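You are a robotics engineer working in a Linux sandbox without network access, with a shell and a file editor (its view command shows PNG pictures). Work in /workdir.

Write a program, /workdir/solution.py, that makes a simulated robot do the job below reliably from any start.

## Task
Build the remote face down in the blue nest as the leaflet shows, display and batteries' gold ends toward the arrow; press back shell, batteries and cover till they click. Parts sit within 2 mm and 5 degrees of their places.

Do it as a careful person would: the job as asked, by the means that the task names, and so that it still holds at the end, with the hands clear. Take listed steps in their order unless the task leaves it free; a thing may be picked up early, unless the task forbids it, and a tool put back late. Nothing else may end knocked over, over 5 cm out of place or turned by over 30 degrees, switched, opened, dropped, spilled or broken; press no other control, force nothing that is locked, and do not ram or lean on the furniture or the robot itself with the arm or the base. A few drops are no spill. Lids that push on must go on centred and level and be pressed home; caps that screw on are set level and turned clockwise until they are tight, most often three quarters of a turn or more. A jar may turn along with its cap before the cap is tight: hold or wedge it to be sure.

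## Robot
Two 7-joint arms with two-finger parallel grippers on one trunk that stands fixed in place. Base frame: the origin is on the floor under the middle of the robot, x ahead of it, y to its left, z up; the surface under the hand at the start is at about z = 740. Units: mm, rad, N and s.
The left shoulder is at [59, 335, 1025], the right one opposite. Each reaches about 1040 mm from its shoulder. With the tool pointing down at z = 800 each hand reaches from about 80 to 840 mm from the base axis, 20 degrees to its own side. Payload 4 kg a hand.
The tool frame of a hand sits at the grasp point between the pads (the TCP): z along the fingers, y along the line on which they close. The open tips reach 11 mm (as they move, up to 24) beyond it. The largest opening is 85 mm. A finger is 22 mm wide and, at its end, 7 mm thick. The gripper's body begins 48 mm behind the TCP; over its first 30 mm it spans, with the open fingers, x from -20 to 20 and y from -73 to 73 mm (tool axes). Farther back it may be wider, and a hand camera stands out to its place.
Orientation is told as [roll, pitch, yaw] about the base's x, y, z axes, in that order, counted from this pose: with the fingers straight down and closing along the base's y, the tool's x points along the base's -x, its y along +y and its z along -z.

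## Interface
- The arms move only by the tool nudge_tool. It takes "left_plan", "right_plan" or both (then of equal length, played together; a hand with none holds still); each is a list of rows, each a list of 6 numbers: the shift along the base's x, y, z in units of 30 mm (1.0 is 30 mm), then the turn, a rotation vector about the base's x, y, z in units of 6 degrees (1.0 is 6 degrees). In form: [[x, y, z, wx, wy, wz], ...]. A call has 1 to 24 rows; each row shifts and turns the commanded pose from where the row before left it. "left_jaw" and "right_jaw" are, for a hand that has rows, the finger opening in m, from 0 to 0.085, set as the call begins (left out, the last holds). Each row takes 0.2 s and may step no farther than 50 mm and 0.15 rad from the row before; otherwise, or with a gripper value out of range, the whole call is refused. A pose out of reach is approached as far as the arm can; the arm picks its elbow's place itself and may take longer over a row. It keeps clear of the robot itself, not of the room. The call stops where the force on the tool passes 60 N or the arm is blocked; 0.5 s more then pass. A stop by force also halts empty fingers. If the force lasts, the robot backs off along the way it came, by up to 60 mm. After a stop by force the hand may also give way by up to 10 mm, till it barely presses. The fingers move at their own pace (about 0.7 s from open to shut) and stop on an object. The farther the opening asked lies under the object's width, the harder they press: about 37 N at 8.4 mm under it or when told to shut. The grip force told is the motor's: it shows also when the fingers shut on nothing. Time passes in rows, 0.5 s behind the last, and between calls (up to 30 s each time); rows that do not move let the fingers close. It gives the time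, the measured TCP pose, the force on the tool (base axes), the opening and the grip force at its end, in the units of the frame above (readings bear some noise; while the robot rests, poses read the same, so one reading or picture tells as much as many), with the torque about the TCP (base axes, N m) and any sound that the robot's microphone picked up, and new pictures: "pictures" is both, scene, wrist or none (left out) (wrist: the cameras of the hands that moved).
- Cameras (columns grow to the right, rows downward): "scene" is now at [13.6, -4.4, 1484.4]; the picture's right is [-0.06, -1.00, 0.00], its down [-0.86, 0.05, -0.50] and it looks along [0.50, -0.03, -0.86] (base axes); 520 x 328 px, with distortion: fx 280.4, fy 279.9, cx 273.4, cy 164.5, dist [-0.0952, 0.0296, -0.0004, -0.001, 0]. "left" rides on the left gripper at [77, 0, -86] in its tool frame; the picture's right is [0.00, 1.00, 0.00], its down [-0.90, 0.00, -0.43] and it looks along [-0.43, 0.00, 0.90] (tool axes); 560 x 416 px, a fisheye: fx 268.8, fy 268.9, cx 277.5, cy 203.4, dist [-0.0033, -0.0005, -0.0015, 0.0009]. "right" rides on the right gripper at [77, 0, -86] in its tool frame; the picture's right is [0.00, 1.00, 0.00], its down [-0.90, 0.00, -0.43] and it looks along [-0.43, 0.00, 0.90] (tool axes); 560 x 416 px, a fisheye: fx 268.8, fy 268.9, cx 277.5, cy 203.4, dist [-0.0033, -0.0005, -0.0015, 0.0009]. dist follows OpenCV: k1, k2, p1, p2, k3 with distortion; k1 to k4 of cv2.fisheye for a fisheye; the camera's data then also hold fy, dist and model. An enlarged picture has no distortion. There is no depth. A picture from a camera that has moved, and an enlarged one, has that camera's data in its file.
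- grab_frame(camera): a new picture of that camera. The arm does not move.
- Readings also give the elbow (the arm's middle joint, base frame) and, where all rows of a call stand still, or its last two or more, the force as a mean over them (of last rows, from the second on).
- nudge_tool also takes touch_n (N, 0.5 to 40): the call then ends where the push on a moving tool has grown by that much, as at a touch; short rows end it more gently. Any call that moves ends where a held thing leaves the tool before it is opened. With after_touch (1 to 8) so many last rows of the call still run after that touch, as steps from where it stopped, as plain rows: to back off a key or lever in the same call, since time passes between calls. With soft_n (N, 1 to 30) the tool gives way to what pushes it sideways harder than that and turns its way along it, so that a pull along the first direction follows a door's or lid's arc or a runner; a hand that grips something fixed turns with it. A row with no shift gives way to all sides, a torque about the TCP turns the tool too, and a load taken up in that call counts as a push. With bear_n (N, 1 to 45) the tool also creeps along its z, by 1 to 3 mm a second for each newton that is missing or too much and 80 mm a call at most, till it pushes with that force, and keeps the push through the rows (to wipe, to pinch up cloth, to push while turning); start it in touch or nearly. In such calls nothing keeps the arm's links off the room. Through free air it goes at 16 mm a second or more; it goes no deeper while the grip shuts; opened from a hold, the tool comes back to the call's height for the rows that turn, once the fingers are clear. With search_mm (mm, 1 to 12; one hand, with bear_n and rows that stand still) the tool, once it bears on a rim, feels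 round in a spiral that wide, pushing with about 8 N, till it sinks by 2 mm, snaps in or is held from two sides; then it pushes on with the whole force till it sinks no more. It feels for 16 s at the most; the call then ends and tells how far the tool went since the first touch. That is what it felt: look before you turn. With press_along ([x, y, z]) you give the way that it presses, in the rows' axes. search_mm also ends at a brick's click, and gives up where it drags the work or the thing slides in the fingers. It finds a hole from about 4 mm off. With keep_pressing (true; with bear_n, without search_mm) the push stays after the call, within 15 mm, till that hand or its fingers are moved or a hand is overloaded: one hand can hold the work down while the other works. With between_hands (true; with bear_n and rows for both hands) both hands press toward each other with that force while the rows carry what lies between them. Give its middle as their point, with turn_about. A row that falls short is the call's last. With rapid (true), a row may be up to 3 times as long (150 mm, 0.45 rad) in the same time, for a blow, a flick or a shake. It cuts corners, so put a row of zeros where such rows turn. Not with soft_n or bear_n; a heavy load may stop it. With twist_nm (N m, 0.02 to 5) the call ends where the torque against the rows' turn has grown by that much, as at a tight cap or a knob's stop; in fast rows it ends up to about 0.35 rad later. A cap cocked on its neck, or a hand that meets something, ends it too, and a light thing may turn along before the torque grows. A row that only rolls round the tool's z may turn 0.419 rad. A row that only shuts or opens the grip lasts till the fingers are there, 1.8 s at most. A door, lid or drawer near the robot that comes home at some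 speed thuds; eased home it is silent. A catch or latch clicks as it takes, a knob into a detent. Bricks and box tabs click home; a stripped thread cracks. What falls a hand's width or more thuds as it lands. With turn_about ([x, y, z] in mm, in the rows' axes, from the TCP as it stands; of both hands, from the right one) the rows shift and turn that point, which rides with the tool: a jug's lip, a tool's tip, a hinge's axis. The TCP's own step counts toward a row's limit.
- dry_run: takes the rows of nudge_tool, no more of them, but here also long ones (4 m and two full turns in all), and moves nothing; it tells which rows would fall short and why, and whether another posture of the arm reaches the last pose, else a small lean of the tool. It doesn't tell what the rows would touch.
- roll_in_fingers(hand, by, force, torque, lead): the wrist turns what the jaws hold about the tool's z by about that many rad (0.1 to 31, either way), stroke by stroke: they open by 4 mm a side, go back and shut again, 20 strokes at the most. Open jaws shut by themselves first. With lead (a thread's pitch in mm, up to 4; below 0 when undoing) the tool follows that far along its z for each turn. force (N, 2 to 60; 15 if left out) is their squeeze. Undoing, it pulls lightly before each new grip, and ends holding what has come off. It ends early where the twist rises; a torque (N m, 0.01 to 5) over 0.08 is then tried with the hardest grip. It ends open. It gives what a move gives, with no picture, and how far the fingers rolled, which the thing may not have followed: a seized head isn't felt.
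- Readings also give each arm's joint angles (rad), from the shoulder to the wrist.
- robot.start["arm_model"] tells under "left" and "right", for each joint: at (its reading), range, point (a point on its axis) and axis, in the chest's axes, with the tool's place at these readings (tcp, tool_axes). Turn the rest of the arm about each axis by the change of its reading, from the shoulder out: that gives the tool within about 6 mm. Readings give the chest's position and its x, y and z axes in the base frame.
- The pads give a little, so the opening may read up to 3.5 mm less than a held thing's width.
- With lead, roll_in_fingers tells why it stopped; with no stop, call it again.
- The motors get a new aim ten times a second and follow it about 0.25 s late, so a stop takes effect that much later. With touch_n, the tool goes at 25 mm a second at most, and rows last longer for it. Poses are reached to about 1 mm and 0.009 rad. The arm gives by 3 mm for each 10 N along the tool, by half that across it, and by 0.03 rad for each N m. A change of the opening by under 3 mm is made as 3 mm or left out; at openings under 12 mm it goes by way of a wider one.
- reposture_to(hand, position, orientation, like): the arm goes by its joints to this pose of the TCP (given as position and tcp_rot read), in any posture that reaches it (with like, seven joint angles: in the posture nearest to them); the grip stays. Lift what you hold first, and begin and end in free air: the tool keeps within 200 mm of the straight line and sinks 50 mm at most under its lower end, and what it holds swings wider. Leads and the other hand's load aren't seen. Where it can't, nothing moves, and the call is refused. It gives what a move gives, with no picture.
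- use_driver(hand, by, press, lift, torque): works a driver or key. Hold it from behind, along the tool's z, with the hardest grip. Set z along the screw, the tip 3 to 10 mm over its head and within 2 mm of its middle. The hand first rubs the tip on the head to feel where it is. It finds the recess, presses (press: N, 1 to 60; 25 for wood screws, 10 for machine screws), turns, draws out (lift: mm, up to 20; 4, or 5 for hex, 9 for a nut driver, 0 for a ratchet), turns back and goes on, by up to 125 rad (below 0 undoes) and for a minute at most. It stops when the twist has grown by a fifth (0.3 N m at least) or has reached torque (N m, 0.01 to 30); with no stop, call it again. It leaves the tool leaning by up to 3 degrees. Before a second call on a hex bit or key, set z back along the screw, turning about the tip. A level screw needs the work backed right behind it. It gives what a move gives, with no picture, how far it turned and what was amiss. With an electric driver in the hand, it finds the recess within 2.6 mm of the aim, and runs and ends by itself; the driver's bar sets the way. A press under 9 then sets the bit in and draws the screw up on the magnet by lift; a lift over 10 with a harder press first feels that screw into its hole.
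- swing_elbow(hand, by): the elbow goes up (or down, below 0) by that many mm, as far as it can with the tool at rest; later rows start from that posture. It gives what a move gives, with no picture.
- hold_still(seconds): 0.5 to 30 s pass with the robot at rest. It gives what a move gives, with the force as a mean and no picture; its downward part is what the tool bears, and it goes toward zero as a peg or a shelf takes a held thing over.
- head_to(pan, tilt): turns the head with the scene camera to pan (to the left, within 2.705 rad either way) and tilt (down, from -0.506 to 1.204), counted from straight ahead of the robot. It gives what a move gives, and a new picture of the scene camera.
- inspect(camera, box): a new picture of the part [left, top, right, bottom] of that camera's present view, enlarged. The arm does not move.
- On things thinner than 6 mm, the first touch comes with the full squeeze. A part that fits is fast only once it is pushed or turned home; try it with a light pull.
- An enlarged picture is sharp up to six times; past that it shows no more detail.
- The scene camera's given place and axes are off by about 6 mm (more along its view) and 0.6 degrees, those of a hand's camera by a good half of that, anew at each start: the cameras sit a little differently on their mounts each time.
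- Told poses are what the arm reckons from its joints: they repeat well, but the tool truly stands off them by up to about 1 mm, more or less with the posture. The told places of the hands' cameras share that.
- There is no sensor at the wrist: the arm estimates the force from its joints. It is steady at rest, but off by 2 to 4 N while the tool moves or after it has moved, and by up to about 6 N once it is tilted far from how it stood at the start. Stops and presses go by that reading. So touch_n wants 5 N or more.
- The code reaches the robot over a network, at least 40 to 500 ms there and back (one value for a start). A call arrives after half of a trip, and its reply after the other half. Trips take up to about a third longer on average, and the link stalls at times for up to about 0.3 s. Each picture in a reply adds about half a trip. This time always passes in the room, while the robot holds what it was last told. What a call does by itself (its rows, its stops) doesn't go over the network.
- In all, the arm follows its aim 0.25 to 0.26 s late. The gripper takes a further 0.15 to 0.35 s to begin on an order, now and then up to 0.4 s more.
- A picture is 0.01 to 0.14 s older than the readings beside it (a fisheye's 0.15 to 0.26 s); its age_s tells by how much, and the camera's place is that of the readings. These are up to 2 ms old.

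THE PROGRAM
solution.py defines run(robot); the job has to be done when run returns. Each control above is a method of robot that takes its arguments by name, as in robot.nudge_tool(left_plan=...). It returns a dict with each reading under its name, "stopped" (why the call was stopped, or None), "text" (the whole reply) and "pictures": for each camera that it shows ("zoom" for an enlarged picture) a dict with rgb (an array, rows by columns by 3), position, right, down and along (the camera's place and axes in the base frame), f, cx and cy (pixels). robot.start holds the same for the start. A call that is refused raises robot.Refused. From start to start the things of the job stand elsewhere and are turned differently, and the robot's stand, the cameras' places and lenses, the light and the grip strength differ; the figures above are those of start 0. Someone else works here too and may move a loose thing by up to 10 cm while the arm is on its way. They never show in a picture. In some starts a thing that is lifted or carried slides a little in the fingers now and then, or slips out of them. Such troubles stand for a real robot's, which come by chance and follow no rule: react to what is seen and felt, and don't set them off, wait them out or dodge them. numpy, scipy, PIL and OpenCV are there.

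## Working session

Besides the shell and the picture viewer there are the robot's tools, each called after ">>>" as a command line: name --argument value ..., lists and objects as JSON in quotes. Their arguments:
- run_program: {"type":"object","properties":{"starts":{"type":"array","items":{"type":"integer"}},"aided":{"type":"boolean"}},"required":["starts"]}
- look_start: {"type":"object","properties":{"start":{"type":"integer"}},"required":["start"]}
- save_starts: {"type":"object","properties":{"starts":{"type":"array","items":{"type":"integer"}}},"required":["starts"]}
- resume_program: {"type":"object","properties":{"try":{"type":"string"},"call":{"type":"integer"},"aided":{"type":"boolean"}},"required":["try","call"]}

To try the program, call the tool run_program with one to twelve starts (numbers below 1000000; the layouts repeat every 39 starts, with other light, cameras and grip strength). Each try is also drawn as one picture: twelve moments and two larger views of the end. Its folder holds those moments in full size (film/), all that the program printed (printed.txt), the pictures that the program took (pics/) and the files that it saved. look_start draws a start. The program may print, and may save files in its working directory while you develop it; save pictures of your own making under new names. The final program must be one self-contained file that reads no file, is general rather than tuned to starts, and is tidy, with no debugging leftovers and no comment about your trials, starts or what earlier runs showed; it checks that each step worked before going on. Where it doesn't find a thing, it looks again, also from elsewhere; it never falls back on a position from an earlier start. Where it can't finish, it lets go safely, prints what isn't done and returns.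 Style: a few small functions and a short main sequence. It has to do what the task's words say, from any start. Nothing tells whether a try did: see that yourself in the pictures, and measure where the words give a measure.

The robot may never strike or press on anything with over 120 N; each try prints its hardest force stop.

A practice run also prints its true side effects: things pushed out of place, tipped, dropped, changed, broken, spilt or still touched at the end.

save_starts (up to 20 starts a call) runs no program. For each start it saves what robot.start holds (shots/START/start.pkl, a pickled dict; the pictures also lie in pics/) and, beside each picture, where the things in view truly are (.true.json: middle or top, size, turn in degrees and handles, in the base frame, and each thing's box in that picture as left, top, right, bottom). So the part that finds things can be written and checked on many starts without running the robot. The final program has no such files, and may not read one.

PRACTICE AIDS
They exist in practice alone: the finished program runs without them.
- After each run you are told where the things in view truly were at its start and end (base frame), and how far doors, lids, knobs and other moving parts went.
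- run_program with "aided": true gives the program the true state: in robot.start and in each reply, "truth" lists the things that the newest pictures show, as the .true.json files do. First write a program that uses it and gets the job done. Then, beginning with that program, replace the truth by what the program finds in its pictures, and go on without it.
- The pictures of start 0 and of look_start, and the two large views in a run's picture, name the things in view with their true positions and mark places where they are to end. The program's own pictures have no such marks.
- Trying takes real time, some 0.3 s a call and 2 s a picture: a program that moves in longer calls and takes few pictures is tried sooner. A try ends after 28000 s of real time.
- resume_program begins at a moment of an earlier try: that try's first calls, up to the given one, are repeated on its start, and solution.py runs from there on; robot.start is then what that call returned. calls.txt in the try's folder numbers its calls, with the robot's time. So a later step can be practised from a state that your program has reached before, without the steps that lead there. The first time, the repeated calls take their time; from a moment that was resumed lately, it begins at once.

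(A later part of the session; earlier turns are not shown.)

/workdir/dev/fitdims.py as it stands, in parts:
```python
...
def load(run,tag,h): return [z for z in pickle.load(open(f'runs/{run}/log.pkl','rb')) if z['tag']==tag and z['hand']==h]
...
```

```bash
cd /workdir && ls -la . dev && cat dev/lib0.py && cat dev/geo.py
```

```text
.:
total 44
drwxr-xr-x  7 agent agent 4096 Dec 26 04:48 .
drwxr-xr-x 22 root  root  4096 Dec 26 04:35 ..
drwxr-xr-x  2 agent agent 4096 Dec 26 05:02 dev
-rw-r--r--  1 agent agent  758 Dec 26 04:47 mos.py
drwxr-xr-x  2 agent agent 4096 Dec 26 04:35 pics
drwxr-xr-x 15 agent agent 4096 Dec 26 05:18 runs
drwxr-xr-x 41 agent agent 4096 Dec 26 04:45 shots
-rw-r--r--  1 agent agent 3891 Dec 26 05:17 solution.py
drwxr-xr-x  3 agent agent 4096 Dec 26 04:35 start0
-rw-r--r--  1 agent agent  614 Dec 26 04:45 truth.py

dev:
total 32
drwxr-xr-x 2 agent agent 4096 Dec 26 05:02 .
drwxr-xr-x 7 agent agent 4096 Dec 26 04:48 ..
-rw-r--r-- 1 agent agent  553 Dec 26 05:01 cal.pkl
-rw-r--r-- 1 agent agent 4734 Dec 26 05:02 fitdims.py
-rw-r--r-- 1 agent agent 7426 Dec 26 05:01 geo.py
-rw-r--r-- 1 agent agent 3212 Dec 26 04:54 lib0.py
import numpy as np, pickle, time
from scipy.spatial.transform import Rotation as Rot
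R0=np.diag([-1.,1.,-1.])
def rz(deg): return Rot.from_euler('z',deg,degrees=True).as_matrix()
def ry(deg): return Rot.from_euler('y',deg,degrees=True).as_matrix()
def rx(deg): return Rot.from_euler('x',deg,degrees=True).as_matrix()
class Bot:
    def __init__(s,robot):
        s.r=robot; s.last=robot.start; s.log=[]
    def pose(s,h):
        return np.array(s.last[h+'_position'],float), Rot.from_euler('xyz',s.last[h+'_tcp_rot']).as_matrix()
    def rows(s,h,p,R,step=45,astep=0.14,n=None):
        p0,Ra=s.pose(h)
        d=np.array(p,float)-p0; w=Rot.from_matrix(R@Ra.T).as_rotvec()
        n=n or max(1,int(np.ceil(max(np.linalg.norm(d)/step,np.linalg.norm(w)/astep))))
        return [list(d/n/30)+list(w/n/np.radians(6))]*n
    def nudge(s,h,rows,jaw=None,**k):
        a={h+'_plan':rows}
        if jaw is not None: a[h+'_jaw']=jaw/1000
        s.last=s.r.nudge_tool(**a,**k); return s.last
    def move(s,h,p,R,jaw=None,step=45,**k):
        rows=s.rows(h,p,R,step)
        while len(rows)>24:
            s.nudge(h,rows[:24],jaw); rows=rows[24:]
        return s.nudge(h,rows,jaw,**k)
    def say(s,h,tag=''):
        r=s.last
        print(tag,'t',r['time'],r[h+'_position'],r[h+'_tcp_rot'],'F',r[h+'_wrist_force'],'T',r[h+'_wrist_torque'],'w',r[h+'_grip_width'],r[h+'_finger_force'],'q7',r[h+'_joint angles'][6],r['stopped'],[l for l in r['text'].split('\n') if ':' not in l or 'sound' in l or 'hear' in l] or '')
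    def zoom(s,h,pt,half=47,tag=''):
        p,R=s.pose(h); T=R@R0
        c=p+T@[77,0,-86]
        ax=T@np.array([[0,1,0],[-.9026,0,-.4305],[-.4305,0,.9026]]).T
        v=ax.T@(np.array(pt)-c); r=np.hypot(v[0],v[1]); th=np.arctan2(r,v[2])
        k=s.r.start['pictures'].get(h) or dict(f=268.8,cx=277.5,cy=203.4)
        u=k['cx']+k['f']*th*v[0]/max(r,1e-9); w=k['cy']+k['f']*th*v[1]/max(r,1e-9)
        o=s.r.inspect(camera=h,box=[int(max(0,u-half)),int(max(0,w-half)),int(min(560,u+half)),int(min(416,w+half))])
        z=dict(o['pictures']['zoom']); z.update(tag=tag,hand=h,tcp=p,R=R,truth=o.get('truth'),jaw=s.last[h+'_grip_width'])
        s.log.append(z); return z
    def save(s): pickle.dump(s.log,open('log.pkl','wb'))
def thing(robot,name,k=0):
    return [t for t in robot.start['truth'] if t['name']==name][k]
class Viewer:
    def __init__(s,b): s.b=b; s.yaw={'left':0.,'right':0.}
    def goto(s,h,p,yaw,R=None,jaw=None,**k):
        b=s.b; R=rz(yaw) if R is None else R
        while abs(yaw-s.yaw[h])>150:
            s.yaw[h]+=np.sign(yaw-s.yaw[h])*100
            p0,_=b.pose(h); b.move(h,[p0[0],p0[1],max(p0[2],p[2])],rz(s.yaw[h]))
        s.yaw[h]=yaw
        return b.move(h,p,R,jaw,**k)
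    def view(s,h,pt,d,yaw,size,tag,ang=15,tilt=0,side=0):
        # ang: angle of the ray from the tool z toward the fingers; tilt: lean of the tool
        R=rz(yaw)@ry(-tilt)@rx(side)
        ray=R@np.array([np.sin(np.radians(ang)),0,-np.cos(np.radians(ang))])
        p=np.array(pt,float)-d*ray+R@[77,0,-86]
        s.goto(h,p,yaw,R); s.b.move(h,p,R)
        if np.linalg.norm(s.b.pose(h)[0]-p)>2: s.b.say(h,tag+' OFF')
        return s.b.zoom(h,pt,max(47,269*np.arctan(size/2/d)),tag)
import numpy as np, cv2, pickle
from scipy.spatial.transform import Rotation as Rot
from scipy.optimize import least_squares
from scipy import ndimage as ndi
def axes(z):
    A=np.array([z['right'],z['down'],z['along']]).T
    u,_,v=np.linalg.svd(A); return u@v
def cam(z,c):
    A=axes(z); return np.array(z['position'])+A@c[:3], A@Rot.from_rotvec(c[3:6]).as_matrix()
def proj(z,c,P):
    p,A=cam(z,c); v=(np.asarray(P,float)-p)@A
    s=1+(c[6] if len(c)>6 else 0)
    return np.stack([z['cx']+s*z['f']*v[...,0]/v[...,2],z['cy']+s*z['f']*v[...,1]/v[...,2]],-1)
def back(z,c,uv,h):
    p,A=cam(z,c); uv=np.asarray(uv,float)
    d=np.stack([(uv[...,0]-z['cx'])/z['f'],(uv[...,1]-z['cy'])/z['f'],np.ones(uv.shape[:-1])],-1)@A.T
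    return p+d*((h-p[2])/d[...,2:])
def dots(z,h=746):
    g=z['rgb'].astype(np.float32).mean(2); g=cv2.GaussianBlur(g,(0,0),1)
    bg=cv2.morphologyEx(g,cv2.MORPH_CLOSE,np.ones((41,41)))
    r=g/bg; lab,n=ndi.label(r<0.62); out=[]
    for i,s in enumerate(ndi.find_objects(lab)):
        m=lab==i+1; a=m.sum()
        if a<80 or a>900: continue
        y,x=np.nonzero(m); ev=np.linalg.eigvalsh(np.cov(x,y))
        if ev[1]/ev[0]>2.5 or a/(4*np.pi*np.sqrt(ev[0]*ev[1]))<0.95: continue
        out.append([x.mean(),y.mean()])
    return np.array(out)
def calib_dots(V,free_f=False,verbose=True):
    obs=[];ref=None
    for z in V:
        uv=dots(z); 
        if len(uv)!=14:
            print('dots',len(uv)); continue
        P=back(z,np.zeros(6),uv,746)
        if ref is None: ref=P
        Q=P-P.mean(0)+ref.mean(0)
        idx=[np.argmin(np.linalg.norm(Q-r,axis=1)) for r in ref]
        obs.append((z,uv[idx]))
    n=7 if free_f else 6
    def res(x): 
        P=x[n:].reshape(-1,3)
        return np.concatenate([(proj(z,x[:n],P)-uv).ravel()*np.linalg.norm(P[0]-z['position'])/z['f'] for z,uv in obs])
    o=least_squares(res,np.r_[np.zeros(n),ref.ravel()],x_scale='jac')
    P=o.x[n:].reshape(-1,3)
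    if verbose:
        print('c',o.x[:3].round(2),np.degrees(o.x[3:6]).round(3),o.x[6:n],'centre',P.mean(0).round(2),'rms',o.fun.std().round(3))
        print(o.fun.reshape(len(obs),-1,2).mean(1).round(2).tolist(), o.fun.reshape(len(obs),-1,2).std(1).max().round(3))
    return o.x[:n],P
KD=np.array([[x,y] for x,ys in [(24.7,(-15.18,0,15.18)),(8.2,(-9,9)),(-5.3,(-12.78,0,12.78)),(-16.1,(-12.78,0,12.78)),(-26.9,(-12.78,0,12.78))] for y in ys])
def rz(deg): return Rot.from_euler('z',deg,degrees=True).as_matrix()
def calib_key(V,centre,yaw,top):
    K3=np.c_[KD,np.zeros(14)]; obs=[]
    for z in V:
        uv=dots(z)
        if len(uv)<10: continue
        P=back(z,np.zeros(6),uv,top); M=K3@rz(yaw+90).T+[centre[0],centre[1],top]
        best=max(((np.linalg.norm((P-(p-m))[:,None]-M[None],axis=2).min(1)<2).sum(),tuple(p-m)) for p in P for m in M)
        D=np.linalg.norm((P-best[1])[:,None]-M[None],axis=2); ok=D.min(1)<2
        if ok.sum()>=10: obs.append((z,uv[ok],D.argmin(1)[ok]))
    def res(x):
        M=K3@Rot.from_rotvec(x[9:12]).as_matrix().T@rz(yaw+90).T+x[6:9]
        return np.concatenate([(proj(z,x[:6],M[i])-uv).ravel()*np.linalg.norm(M[0]-z['position'])/z['f'] for z,uv,i in obs]+[[(x[8]-top)*3]])
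    o=least_squares(res,np.r_[np.zeros(6),centre[:2],top,0,0,0],x_scale='jac')
    print(len(obs),'views c',o.x[:3].round(2),np.degrees(o.x[3:6]).round(3),o.x[6:9].round(2),np.degrees(o.x[9:]).round(2),'rms',o.fun.std().round(3))
    return o.x[:6]
def ortho(z,c,o,yaw,h,box,s=8,grid=5,gain=None):
    x0,x1,y0,y1=box
    X,Y=np.meshgrid(np.arange(x0,x1,1/s),np.arange(y1,y0,-1/s))
    P=np.stack([X,Y,np.zeros_like(X)],-1)@rz(yaw).T+[o[0],o[1],h]
    im=cv2.remap(z['rgb'],proj(z,c,P).astype(np.float32),None,cv2.INTER_CUBIC)
    im=np.clip(im*(gain or 230/np.percentile(im,99)),0,255).astype(np.uint8)
    if grid:
        for x in np.arange(np.ceil(x0/grid)*grid,x1,grid):
            for y in np.arange(np.ceil(y0/grid)*grid,y1,grid):
                cv2.circle(im,(int(round((x-x0)*s)),int(round((y1-y)*s))),1,(255,0,0),-1)
                if x%10==0: cv2.putText(im,str(int(x)),(int((x-x0)*s)-8,10),0,0.35,(255,255,0),1)
                if y%10==0: cv2.putText(im,str(int(y)),(0,int((y1-y)*s)+3),0,0.35,(255,255,0),1)
    return im
def loop(pts,z,sign,step=1.5,closed=True):
    pts=np.array(pts,float); out=[]
    for a,b in zip(pts,np.roll(pts,-1,0)) if closed else zip(pts[:-1],pts[1:]):
        n=step if isinstance(step,int) else max(1,int(np.linalg.norm(b-a)/step)); t=(b-a)/np.linalg.norm(b-a)
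        for s in (np.arange(n)+.5)/n: out.append([*(a+(b-a)*s),z,t[0],t[1],0,sign])
    return np.array(out)
def rect(x0,x1,y0,y1,z,sign,r=0.6,n=(8,8),sides='sEnW'):
    o=[]
    if 's' in sides:o.append(loop([(x0+r,y0),(x1-r,y0)],z,sign,n[0],False))
    if 'E' in sides:o.append(loop([(x1,y0+r),(x1,y1-r)],z,sign,n[1],False))
    if 'n' in sides:o.append(loop([(x1-r,y1),(x0+r,y1)],z,sign,n[0],False))
    if 'W' in sides:o.append(loop([(x0,y1-r),(x0,y0+r)],z,sign,n[1],False))
    return np.vstack(o)
def circ(x,y,r,z,sign,n=8):
    a=np.arange(n)*2*np.pi/n
    return np.c_[x+r*np.cos(a),y+r*np.sin(a),np.full(n,z),-np.sin(a),np.cos(a),np.zeros(n),np.full(n,sign)]
def logim(z):
    if 'L' not in z: z['L']=cv2.GaussianBlur(np.sqrt(z['rgb'].astype(np.float32)+4),(0,0),1.0)
    return z['L']
def seek(z,c,P,Tn,sign,rad):
    uv=proj(z,c,P); t=proj(z,c,P+Tn*.5)-uv; t/=np.linalg.norm(t,axis=1)[:,None]
    n=np.c_[t[:,1],-t[:,0]]   # toward the inside for a ccw loop seen from above
    sc=z['f']/((P-z['position'])@axes(z)[:,2])
    R=int(np.ceil(rad*np.median(sc)))+2; k=np.arange(-R,R+1)
    g=0
    for o in(-2,0,2):
        q=(uv[:,None]+n[:,None]*k[None,:,None]+o*t[:,None]).astype(np.float32)
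        g=g+cv2.remap(logim(z),q,None,cv2.INTER_LINEAR,borderMode=cv2.BORDER_REPLICATE)
    g=(g[:,2:]-g[:,:-2])/3
    s=np.where(sign[:,None]!=0,g.mean(2)*sign[:,None]*1.7,np.linalg.norm(g,axis=2))
    kk=k[1:-1]; peak=np.zeros_like(s); peak[:,1:-1]=np.where((s[:,1:-1]>=s[:,2:])&(s[:,1:-1]>=s[:,:-2]),s[:,1:-1],0)
    j=np.argmax(peak*np.exp(-.5*(kk/R)**2*2),1).clip(1,len(kk)-2); i=np.arange(len(P))
    a,b,d=s[i,j-1],s[i,j],s[i,j+1]; off=kk[j]+np.clip(.5*(a-d)/np.minimum(a-2*b+d,-1e-6),-.5,.5)
    H,W=z['rgb'].shape[:2]
    ok=(uv[:,0]>3)&(uv[:,0]<W-3)&(uv[:,1]>3)&(uv[:,1]<H-3)&(peak[i,j]>.15)
    return uv+n*off[:,None],n,ok*np.minimum(1,peak[i,j]/.6).clip(0)**.5/sc
def efit(model,x0,V,radii=(3,2,1,.6,.6),prior=None,verbose=True):
    # model(x) -> (edges in base frame, camera correction)
    x=np.array(x0,float); x0=x.copy()
    for rad in radii:
        E,c=model(x); M=[seek(z,c,E[:,:3],E[:,3:6],E[:,6],rad) for z in V]
        def res(x):
            E,c=model(x)
            r=[(((proj(z,c,E[:,:3])-m)*n).sum(1)*w)[w>0] for z,(m,n,w) in zip(V,M)]
            return np.concatenate(r+[(x-x0)*(0.02 if prior is None else np.array(prior))])
        o=least_squares(res,x,loss='cauchy',f_scale=rad/4,x_scale='jac',max_nfev=15); x=o.x
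    if verbose: print('n',len(o.fun),'med',np.median(abs(o.fun)).round(3),'inl',(abs(o.fun)<.25).mean().round(2))
    return x
def place(E,o,yaw,tx=0,ty=0):
    R=rz(yaw)@Rot.from_euler('xy',[tx,ty],degrees=True).as_matrix()
    return np.c_[E[:,:3]@R.T+o,E[:,3:6]@R.T,E[:,6]]
def draw(z,c,E):
    im=np.clip(z['rgb']*(230/np.percentile(z['rgb'],99)),0,255).astype(np.uint8)
    for u in proj(z,c,E[:,:3]): cv2.circle(im,(int(round(u[0]*16)),int(round(u[1]*16))),12,(255,0,0),-1,cv2.LINE_AA,4)
    return im
```

```bash
cd /workdir && cat dev/fitdims.py && cat truth.py && cat mos.py && ls shots/0 shots/0/pics && cat shots/0/pics/000_scene.true.json | head -60
```

```text
import sys; sys.path.insert(0,'dev')
from geo import *
from mos import mos
np.set_printoptions(suppress=True,linewidth=200,precision=2)
C=pickle.load(open('dev/cal.pkl','rb'))
def load(run,tag,h): return [z for z in pickle.load(open(f'runs/{run}/log.pkl','rb')) if z['tag']==tag and z['hand']==h]
def run(name,V,c0,o,yaw,shape,D,radii=(2,1.5,1,.6,.5,.5),free_c=True):
    V=[z for z in V if np.linalg.norm(z['position'][:2]-np.array(o[:2]))<230]
    keys=list(D)
    def m(x):
        d=type('D',(),dict(zip(keys,x[9:])))
        return place(shape(d),[x[6],x[7],o[2]],x[8]),c0+x[:6]*[1,1,1,.01,.01,.01]
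    x=efit(m,np.r_[np.zeros(6),o[:2],yaw,list(D.values())],V,radii,prior=[.5,.5,3,2,2,2]+[.02]*(3+len(D)))
    print(name,len(V),x[:9],{k:round(float(v),2) for k,v in zip(keys,x[9:])})
    E,c=m(x); return [draw(z,c,E) for z in V],x,c
def front(d):
    E=[rect(-d.L,d.L,-d.W,d.W,d.h,1,5,(30,10)),rect(-d.L+d.t,d.L-d.t,-d.W+d.t,d.W-d.t,d.h,-1,5,(30,10)),rect(d.w0,d.w1,-d.ww,d.ww,d.f,-1,1,(10,10))]
    E+=[rect(d.a0,d.a1,-d.aw,d.aw,d.f,-1,1,(3,3)),rect(d.a0,d.a1,d.a2,d.a3,d.f,-1,1,(3,3)),rect(d.a0,d.a1,-d.a3,-d.a2,d.f,-1,1,(3,3))]
    E+=[rect(d.b0,d.b1,d.b2,d.b3,d.f,-1,1,(3,3)),rect(d.b0,d.b1,-d.b3,-d.b2,d.f,-1,1,(3,3))]
    for i in range(3):
        for j in(-1,0,1): E.append(rect(d.c0-i*d.p-d.cl,d.c0-i*d.p+d.cl,j*d.q-d.cw,j*d.q+d.cw,d.f,-1,1,(2,3)))
    E.append(rect(d.s0,d.s1,-d.sw,d.sw,d.sh,-1,1,(2,8),'snW'))
    E.append(rect(d.s0-d.st,d.s1,-d.sw-d.st,d.sw+d.st,d.sh,1,1,(2,8),'snW'))
    return np.vstack(E)
def backs(d):
    E=[rect(-d.L,-14,-d.W,d.W,d.h,1,5,(14,10),'snW'),rect(d.x0,d.L-d.e,-d.W+d.e,d.W-d.e,d.H,1,5,(16,10))]
    E+=[rect(d.b0,d.b1,d.b2,d.b3,d.h,-1,1,(10,3),'sn'),rect(d.b0,d.b1,-d.b3,-d.b2,d.h,-1,1,(10,3),'sn')]
    for s in(1,-1):
      for a,b in((d.b2+.4,d.b2+2),(d.b3-2,d.b3-.4)):
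        a,b=sorted((s*a,s*b)); E.append(rect(d.b0,d.b1,a,b,d.h,-1,0,(1,2),'EW'))
    E+=[rect(d.m-.65,d.m+.65,-d.ml,d.ml,d.h,-1,.3,(1,5)),rect(d.p-.65,d.p+.65,-d.ml,d.ml,d.h,-1,.3,(1,4)),rect(d.p-d.ml,d.p+d.ml,-.65,.65,d.h,-1,.3,(4,1))]
    E+=[rect(d.l0,d.l1,-d.lw,d.lw,d.lh,0,1,(8,8)),rect(d.k0,d.k1,-d.kw,d.kw,d.lh,1,1,(4,8))]
    return np.vstack(E)
def pcb(d):
    E=[rect(d.x0,d.x1,-d.W,d.W,d.h,0,1,(30,10)),rect(d.c-d.cw,d.c+d.cw,-d.cw,d.cw,d.ch,0,1,(5,5))]
    for s in(1,-1): E+=[circ(d.hx,s*d.hy,d.hr,d.h,0),rect(d.p0,d.p1,s*d.py-3,s*d.py+3,d.h,0,1,(3,3))]
    E+=[circ(d.k,0,d.kr,d.kh,0,12),rect(-6,40,d.t-.45,d.t+.45,d.h,1,0,(12,1),'sn'),rect(38,58,-.45,.45,d.h,1,0,(6,1),'sn')]
    return np.vstack(E)
def disp(d):
    return np.vstack([rect(-d.L,d.L,-d.W,d.W,d.h,0,2),rect(d.s0,d.s1,-d.sw,d.sw,d.h2,0,1),rect(d.o0,d.o1,-d.ow,d.ow,d.h2,0,1,(2,8))])
def cover(d): return rect(-d.L,d.L,-d.W,d.W,d.h,1,5,(14,12))
def nest(d):
    E=[rect(d.x0,d.x1,-d.W,d.W,d.h,0,3,(30,14)),loop([(d.a0,-d.aw),(d.a1,0),(d.a0,d.aw)],d.h2,1,5),loop([(d.b0,d.by-d.bw),(d.b1,d.by),(d.b0,d.by+d.bw)],d.h2,1,6)]
    for s in(1,-1):
        for t in(1,-1):
            E.append(rect(*sorted((s*d.e0,s*d.e1)),*sorted((t*d.e2,t*d.e3)),d.H,1,1.5,(3,3)))
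            E.append(rect(*sorted((s*d.f0,s*d.f1)),*sorted((t*d.f2,t*d.f3)),d.H,1,1.5,(5,3)))
        E.append(rect(-45,45,*sorted((s*d.r0,s*d.r1)),d.rh,1,0,(12,1),'sn'))
    return np.vstack(E)
if __name__=='__main__':
  I=[]
  im,x,c=run('front',load('008_start14','front','left'),C[14,'left'],[492,287,740],107,front,dict(L=76.5,W=25,h=4.5,t=1.6,f=1.5,w0=26.3,w1=63.3,ww=15,a0=4.5,a1=17.5,aw=6.5,a2=11,a3=19.5,b0=-8.6,b1=-1.8,b2=1.2,b3=16.7,c0=-18.5,p=10.8,cl=3.2,q=12.8,cw=5.5,s0=69.8,s1=74.3,sw=9.4,sh=4.5,st=1.2)); I+=im[1:2]
  im,x,c=run('back',load('008_start15','back','left'),C[15,'left'],[500,45,740],10,backs,dict(L=76.5,W=25,h=11,x0=-10,e=.5,H=17,b0=-68.5,b1=-23.5,b2=6.3,b3=17.6,m=-62.8,p=-29.5,ml=4.1,l0=12.2,l1=48.2,lw=16,lh=17,k0=15,k1=26.6,kw=12.1)); I+=im[3:4]
  im,x,c=run('pcb',load('008_start15','pcb','left'),C[15,'left'],[488,233,740],227,pcb,dict(x0=-69.5,x1=65.5,W=21.3,h=1.6,c=29.5,cw=6,ch=3,hx=-62.5,hy=12.9,hr=2.1,p0=-56.8,p1=-49.7,py=12,k=4.5,kr=4,kh=12,t=-12)); I+=im[1:2]
  im,x,c=run('display',load('008_start14','display','left')[:3],C[14,'left'],[775,325,752],0,disp,dict(L=22,W=19,h=4.5,h2=4.5,s0=-13,s1=18.5,sw=16,o0=-20.5,o1=-15.5,ow=15)); I+=im[0:1]
  V=load('008_start15','cover','right')[:6]
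  im,x,c=run('cover',V,C[15,'right'],[506,-211,740],-39,cover,dict(L=31,W=24.5,h=6)); 
  I.append(ortho(V[1],c,x[6:8],x[8],746,(-35,35,-35,35),8))
  im,x,c=run('nest',load('007_start0','nest','left'),C[0,'left'],[675,50,740],0,nest,dict(x0=-92,x1=92,W=41,h=8,h2=8,a0=85,a1=92,aw=7,b0=11,b1=38,by=-35,bw=5,e0=77.5,e1=85,e2=9.5,e3=18,f0=48,f1=66,f2=26,f3=33,H=13,r0=20,r1=23.5,rh=9),(4,3,2,1.5,1,.6,.5)); I+=im[4:5]
  mos(I,'/tmp/m.png',3)
import json,glob,sys
def truth(s):
    out={}
    for c in ['scene','left','right']:
        try: d=json.load(open(f'shots/{s}/pics/000_{c}.true.json'))
        except: continue
        for t in d['things']:
            out[(t['name'],tuple(t['centre']))]=t
    return sorted(out.values(),key=lambda t:t['name'])
if __name__=='__main__':
  for s in map(int,sys.argv[1:]):
    print('start',s)
    for t in truth(s):
        print('  ',t['name'].ljust(16),t['centre'],t['size'],t['yaw'],t['tilt'],t['foot_top_z'],{k:v for k,v in t.items() if k not in('name','centre','size','yaw','tilt','foot_top_z','box')} or '')
import sys
from PIL import Image, ImageDraw
def mos(files,out,cols=2,w=None,label=True):
    ims=[Image.open(f).convert('RGB') if isinstance(f,str) else Image.fromarray(f) for f in files]
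    if w: ims=[i.resize((w,int(i.height*w/i.width)),Image.LANCZOS) for i in ims]
    W=max(i.width for i in ims);H=max(i.height for i in ims)
    rows=(len(ims)+cols-1)//cols
    m=Image.new('RGB',(W*cols,H*rows))
    for k,i in enumerate(ims):
        m.paste(i,((k%cols)*W,(k//cols)*H))
        if label and isinstance(files[k],str): ImageDraw.Draw(m).text(((k%cols)*W+2,(k//cols)*H+2),'/'.join(files[k].split('/')[-3:]).replace('pics/',''),fill=(255,255,0))
    m.save(out)
if __name__=='__main__':
    mos(sys.argv[4:],sys.argv[1],int(sys.argv[2]),int(sys.argv[3]))
shots/0:
pics
start.pkl

shots/0/pics:
000_left.json
000_left.png
000_left.true.json
000_right.json
000_right.png
000_right.true.json
000_scene.json
000_scene.png
000_scene.true.json
{"time_s": 0.0, "things": [{"name": "front shell", "centre": [703.0, 242.0, 757.0], "size": [50.0, 153.0, 8.0], "yaw": 122.0, "tilt": 0, "foot_top_z": [752.0, 761.0], "box": [178, 91, 210, 124]}, {"name": "rubber keypad", "centre": [466.0, 88.0, 743.0], "size": [42.0, 67.0, 6.0], "yaw": 180.0, "tilt": 0, "foot_top_z": [740.0, 746.0], "box": [226, 157, 248, 170]}, {"name": "display", "centre": [725.0, 275.0, 754.0], "size": [38.0, 44.0, 5.0], "yaw": -90.0, "tilt": 1, "foot_top_z": [752.0, 757.0], "box": [179, 98, 190, 108]}, {"name": "circuit board", "centre": [653.0, 429.0, 750.0], "size": [43.0, 138.0, 12.0], "yaw": -125.0, "tilt": 3, "foot_top_z": [740.0, 761.0], "box": [122, 108, 157, 140]}, {"name": "infrared window", "centre": [676.0, -205.0, 749.0], "size": [18.0, 4.0, 11.0], "yaw": -86.0, "tilt": 0, "foot_top_z": [744.0, 755.0]}, {"name": "back shell", "centre": [674.0, -80.0, 753.0], "size": [50.0, 153.0, 17.0], "yaw": -85.0, "tilt": 0, "foot_top_z": [744.0, 761.0], "box": [275, 91, 296, 128]}, {"name": "small battery", "centre":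 [627.0, -156.0, 757.0], "size": [10.0, 44.0, 10.0], "yaw": -90.0, "tilt": 10, "foot_top_z": [751.0, 763.0], "box": [306, 111, 311, 123]}, {"name": "small battery", "centre": [627.0, -231.0, 757.0], "size": [10.0, 44.0, 10.0], "yaw": -90.0, "tilt": 10, "foot_top_z": [751.0, 763.0], "box": [328, 110, 333, 122]}, {"name": "battery cover", "centre": [702.0, -355.0, 743.0], "size": [50.0, 63.0, 6.0], "yaw": 117.0, "tilt": 0, "foot_top_z": [740.0, 746.0], "box": [350, 92, 371, 110]}]}
```

View /workdir/start0/pics/000_scene.png

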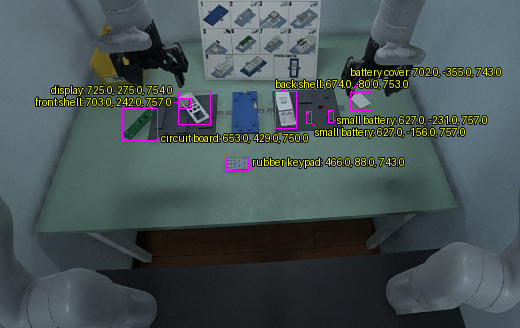

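```bash
cd /workdir && python truth.py 2 14 15 22 25 && python -c "
import pickle
s=pickle.load(open('shots/0/start.pkl','rb'))
print(s.keys()); print(s['arm_model']); print({k:(v if k!='rgb' else v.shape) for k,v in s['pictures']['scene'].items()})
"; ls runs/*/ | head -80
```

```text
start 2
   back shell       [469.0, -110.0, 751.0] [50.0, 153.0, 17.0] -82.0 2 [740.0, 762.0] 
   battery cover    [475.0, -338.0, 743.0] [50.0, 63.0, 6.0] -136.0 0 [740.0, 746.0] 
   circuit board    [662.0, 87.0, 751.0] [43.0, 138.0, 12.0] -88.0 1 [744.0, 759.0] 
   display          [674.0, 221.0, 754.0] [38.0, 44.0, 5.0] -84.0 0 [752.0, 756.0] 
   front shell      [478.0, 120.0, 744.0] [50.0, 153.0, 8.0] -163.0 0 [740.0, 748.0] 
   infrared window  [697.0, -254.0, 749.0] [18.0, 4.0, 11.0] -82.0 0 [744.0, 755.0] 
   leaflet          [865.0, 55.0, 873.0] [420.0, 193.0, 265.0] -88.0 0 [740.0, 1005.0] 
   rubber keypad    [678.0, 401.0, 743.0] [42.0, 67.0, 6.0] -80.0 0 [740.0, 746.0] 
   small battery    [577.0, -206.0, 757.0] [10.0, 44.0, 10.0] -90.0 10 [751.0, 763.0] 
   small battery    [577.0, -281.0, 757.0] [10.0, 44.0, 10.0] -90.0 10 [751.0, 763.0] 
start 14
   back shell       [531.0, -66.0, 749.0] [50.0, 153.0, 17.0] -148.0 0 [740.0, 757.0] 
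   battery cover    [729.0, 162.0, 753.0] [50.0, 63.0, 6.0] 51.0 5 [746.0, 760.0] 
   circuit board    [744.0, 309.0, 759.0] [43.0, 138.0, 12.0] 119.0 1 [752.0, 765.0] 
   display          [775.0, 325.0, 754.0] [38.0, 44.0, 5.0] -90.0 1 [752.0, 757.0] 
   front shell      [492.0, 287.0, 744.0] [50.0, 153.0, 8.0] 17.0 0 [740.0, 748.0] 
   infrared window  [721.0, -141.0, 749.0] [18.0, 4.0, 11.0] -86.0 0 [744.0, 755.0] 
   rubber keypad    [563.0, 153.0, 743.0] [42.0, 67.0, 6.0] -121.0 0 [740.0, 746.0] 
   small battery    [677.0, -106.0, 757.0] [10.0, 44.0, 10.0] -90.0 10 [751.0, 763.0] 
   small battery    [677.0, -181.0, 757.0] [10.0, 44.0, 10.0] -90.0 10 [751.0, 763.0] 
start 15
   back shell       [500.0, 45.0, 749.0] [50.0, 153.0, 17.0] -80.0 0 [740.0, 757.0] 
   battery cover    [506.0, -211.0, 743.0] [50.0, 63.0, 6.0] -129.0 0 [740.0, 746.0] 
   circuit board    [488.0, 233.0, 746.0] [43.0, 138.0, 12.0] 137.0 0 [740.0, 752.0] 
   display          [732.0, 230.0, 754.0] [38.0, 44.0, 5.0] -83.0 0 [752.0, 757.0] 
   front shell      [732.0, 289.0, 758.0] [50.0, 153.0, 8.0] -151.0 4 [749.0, 767.0] 
   infrared window  [699.0, -263.0, 749.0] [18.0, 4.0, 11.0] -123.0 0 [744.0, 755.0] 
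   rubber keypad    [634.0, 125.0, 755.0] [42.0, 67.0, 6.0] 96.0 0 [752.0, 758.0] 
   small battery    [627.0, -206.0, 757.0] [10.0, 44.0, 10.0] -90.0 10 [751.0, 763.0] 
   small battery    [627.0, -281.0, 757.0] [10.0, 44.0, 10.0] -90.0 10 [751.0, 763.0] 
start 22
   back shell       [621.0, 13.0, 754.0] [50.0, 153.0, 17.0] 101.0 2 [744.0, 763.0] 
   battery cover    [894.0, -144.0, 743.0] [50.0, 63.0, 6.0] -172.0 0 [740.0, 746.0] 
   circuit board    [552.0, 389.0, 752.0] [43.0, 138.0, 12.0] 90.0 5 [740.0, 764.0] 
   display          [706.0, 326.0, 753.0] [38.0, 44.0, 5.0] -100.0 20 [743.0, 764.0] 
   front shell      [554.0, 163.0, 750.0] [50.0, 153.0, 8.0] 109.0 14 [740.0, 760.0] 
   rubber keypad    [719.0, 251.0, 755.0] [42.0, 67.0, 6.0] -175.0 0 [752.0, 758.0] 
   small battery    [627.0, -106.0, 757.0] [10.0, 44.0, 10.0] -90.0 10 [751.0, 763.0] 
   small battery    [627.0, -181.0, 757.0] [10.0, 44.0, 10.0] -90.0 10 [751.0, 763.0] 
start 25
   back shell       [485.0, -222.0, 749.0] [50.0, 153.0, 17.0] 11.0 0 [740.0, 757.0] 
   battery cover    [492.0, -64.0, 743.0] [50.0, 63.0, 6.0] -52.0 0 [740.0, 746.0] 
   circuit board    [772.0, 314.0, 750.0] [43.0, 138.0, 12.0] 152.0 4 [740.0, 760.0] 
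   display          [725.0, 225.0, 754.0] [38.0, 44.0, 5.0] -90.0 0 [752.0, 756.0] 
   front shell      [593.0, 290.0, 753.0] [50.0, 153.0, 8.0] 121.0 7 [740.0, 766.0] 
   infrared window  [710.0, -272.0, 746.0] [18.0, 4.0, 11.0] -94.0 90 [744.0, 748.0] 
   rubber keypad    [497.0, 50.0, 743.0] [42.0, 67.0, 6.0] -108.0 0 [740.0, 746.0] 
   small battery    [627.0, -206.0, 757.0] [10.0, 44.0, 10.0] -90.0 10 [751.0, 763.0] 
   small battery    [627.0, -281.0, 757.0] [10.0, 44.0, 10.0] -90.0 10 [751.0, 763.0] 
dict_keys(['stopped', 'text', 'time', 'left_position', 'left_tcp_rot', 'left_wrist_force', 'left_wrist_torque', 'left_grip_width', 'left_finger_force', 'left_joint angles', 'left_elbow', 'right_position', 'right_tcp_rot', 'right_wrist_force', 'right_wrist_torque', 'right_grip_width', 'right_finger_force', 'right_joint angles', 'right_elbow', 'chest position', 'chest axes', 'head pan, tilt', 'pictures', 'arm_model'])
{'left': {'at': [-0.25674, 0.44122, -0.78453, 1.37864, 0.3084, 1.4467, 2.62463], 'range': [[-3.05433, 3.05433], [-2.19911, 2.19911], [-3.05433, 3.05433], [0.03491, 2.53073], [-3.05433, 3.05433], [-2.04204, 2.04204], [-3.05433, 3.05433]], 'point': [[60.0, 330.0, -128.4], [58.6, 335.2, 0.0], [143.9, 364.2, 190.2], [228.0, 381.6, 382.4], [405.0, 274.0, 358.5], [496.3, 221.8, 345.4], [496.1, 221.6, 177.9]], 'axis': [[0.0, 0.0, -1.0], [-0.254, 0.9672, 0.0], [0.413, 0.1085, 0.9042], [0.4382, 0.8467, -0.3017], [0.8626, -0.4905, -0.1239], [0.4943, 0.8693, -0.0005], [-0.0004, -0.0004, -1.0]], 'slides': [False, False, False, False, False, False, False], 'tcp': [496.1, 221.6, 35.9], 'tool_axes': [[-1.0, 0.0, 0.0004], [0.0, 1.0, -0.0004], [-0.0004, -0.0004, -1.0]]}, 'right': {'at': [-0.46147, 0.46426, -0.95557, 1.55945, 0.38694, 1.31999, 2.60019], 'range': [[-3.05433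, 3.05433], [-2.19911, 2.19911], [-3.05433, 3.05433], [0.03491, 2.53073], [-3.05433, 3.05433], [-2.04204, 2.04204], [-3.05433, 3.05433]], 'point': [[60.0, -330.0, -128.4], [57.6, -334.8, 0.0], [139.1, -382.5, 188.1], [220.9, -419.0, 378.6], [391.5, -309.7, 329.1], [479.3, -256.6, 302.9], [479.2, -256.5, 135.4]], 'axis': [[0.0, 0.0, 1.0], [0.4453, 0.8954, 0.0], [-0.4009, 0.1994, -0.8941], [-0.3968, 0.8419, 0.3657], [-0.8302, -0.4991, 0.2482], [-0.5152, 0.8571, 0.0002], [0.0002, -0.0001, 1.0]], 'slides': [False, False, False, False, False, False, False], 'tcp': [479.2, -256.5, -6.6], 'tool_axes': [[-1.0, 0.0001, 0.0002], [0.0001, 1.0, 0.0001], [-0.0002, 0.0001, -1.0]]}}
{'position': array([  13.6,   -4.4, 1484.4]), 'right': array([-0.0634, -0.998 ,  0.    ]), 'down': array([-0.8631,  0.0548, -0.5021]), 'along': array([ 0.5011, -0.0318, -0.8648]), 'f': 280.4, 'cx': 273.4, 'cy': 164.5, 'fy': 279.9, 'dist': array([-0.0952,  0.0296, -0.0004, -0.001 ,  0.    ]), 'model': 'radial', 'age_s': 0.081, 'rgb': (328, 520, 3)}
runs/002_start1/:
pics

runs/004_start0/:
calls.txt
film
film.png
pics
printed.txt
solution.py

runs/005_start0/:
calls.txt
film
film.png
pics
printed.txt
solution.py

runs/006_start2/:
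calls.txt
film
film.png
log.pkl
pics
printed.txt
solution.py

runs/007_start0/:
calls.txt
film
film.png
log.pkl
pics
printed.txt
solution.py

runs/008_start14/:
calls.txt
film
film.png
log.pkl
pics
printed.txt
solution.py

runs/008_start15/:
calls.txt
film
film.png
log.pkl
pics
printed.txt
solution.py

runs/009_start0/:
calls.txt
film
film.png
pics
printed.txt
solution.py

runs/010_start0/:
calls.txt
film
film.png
pics
printed.txt
solution.py

runs/011_start0/:
calls.txt
film
film.png
log.pkl
pics
printed.txt
solution.py
```

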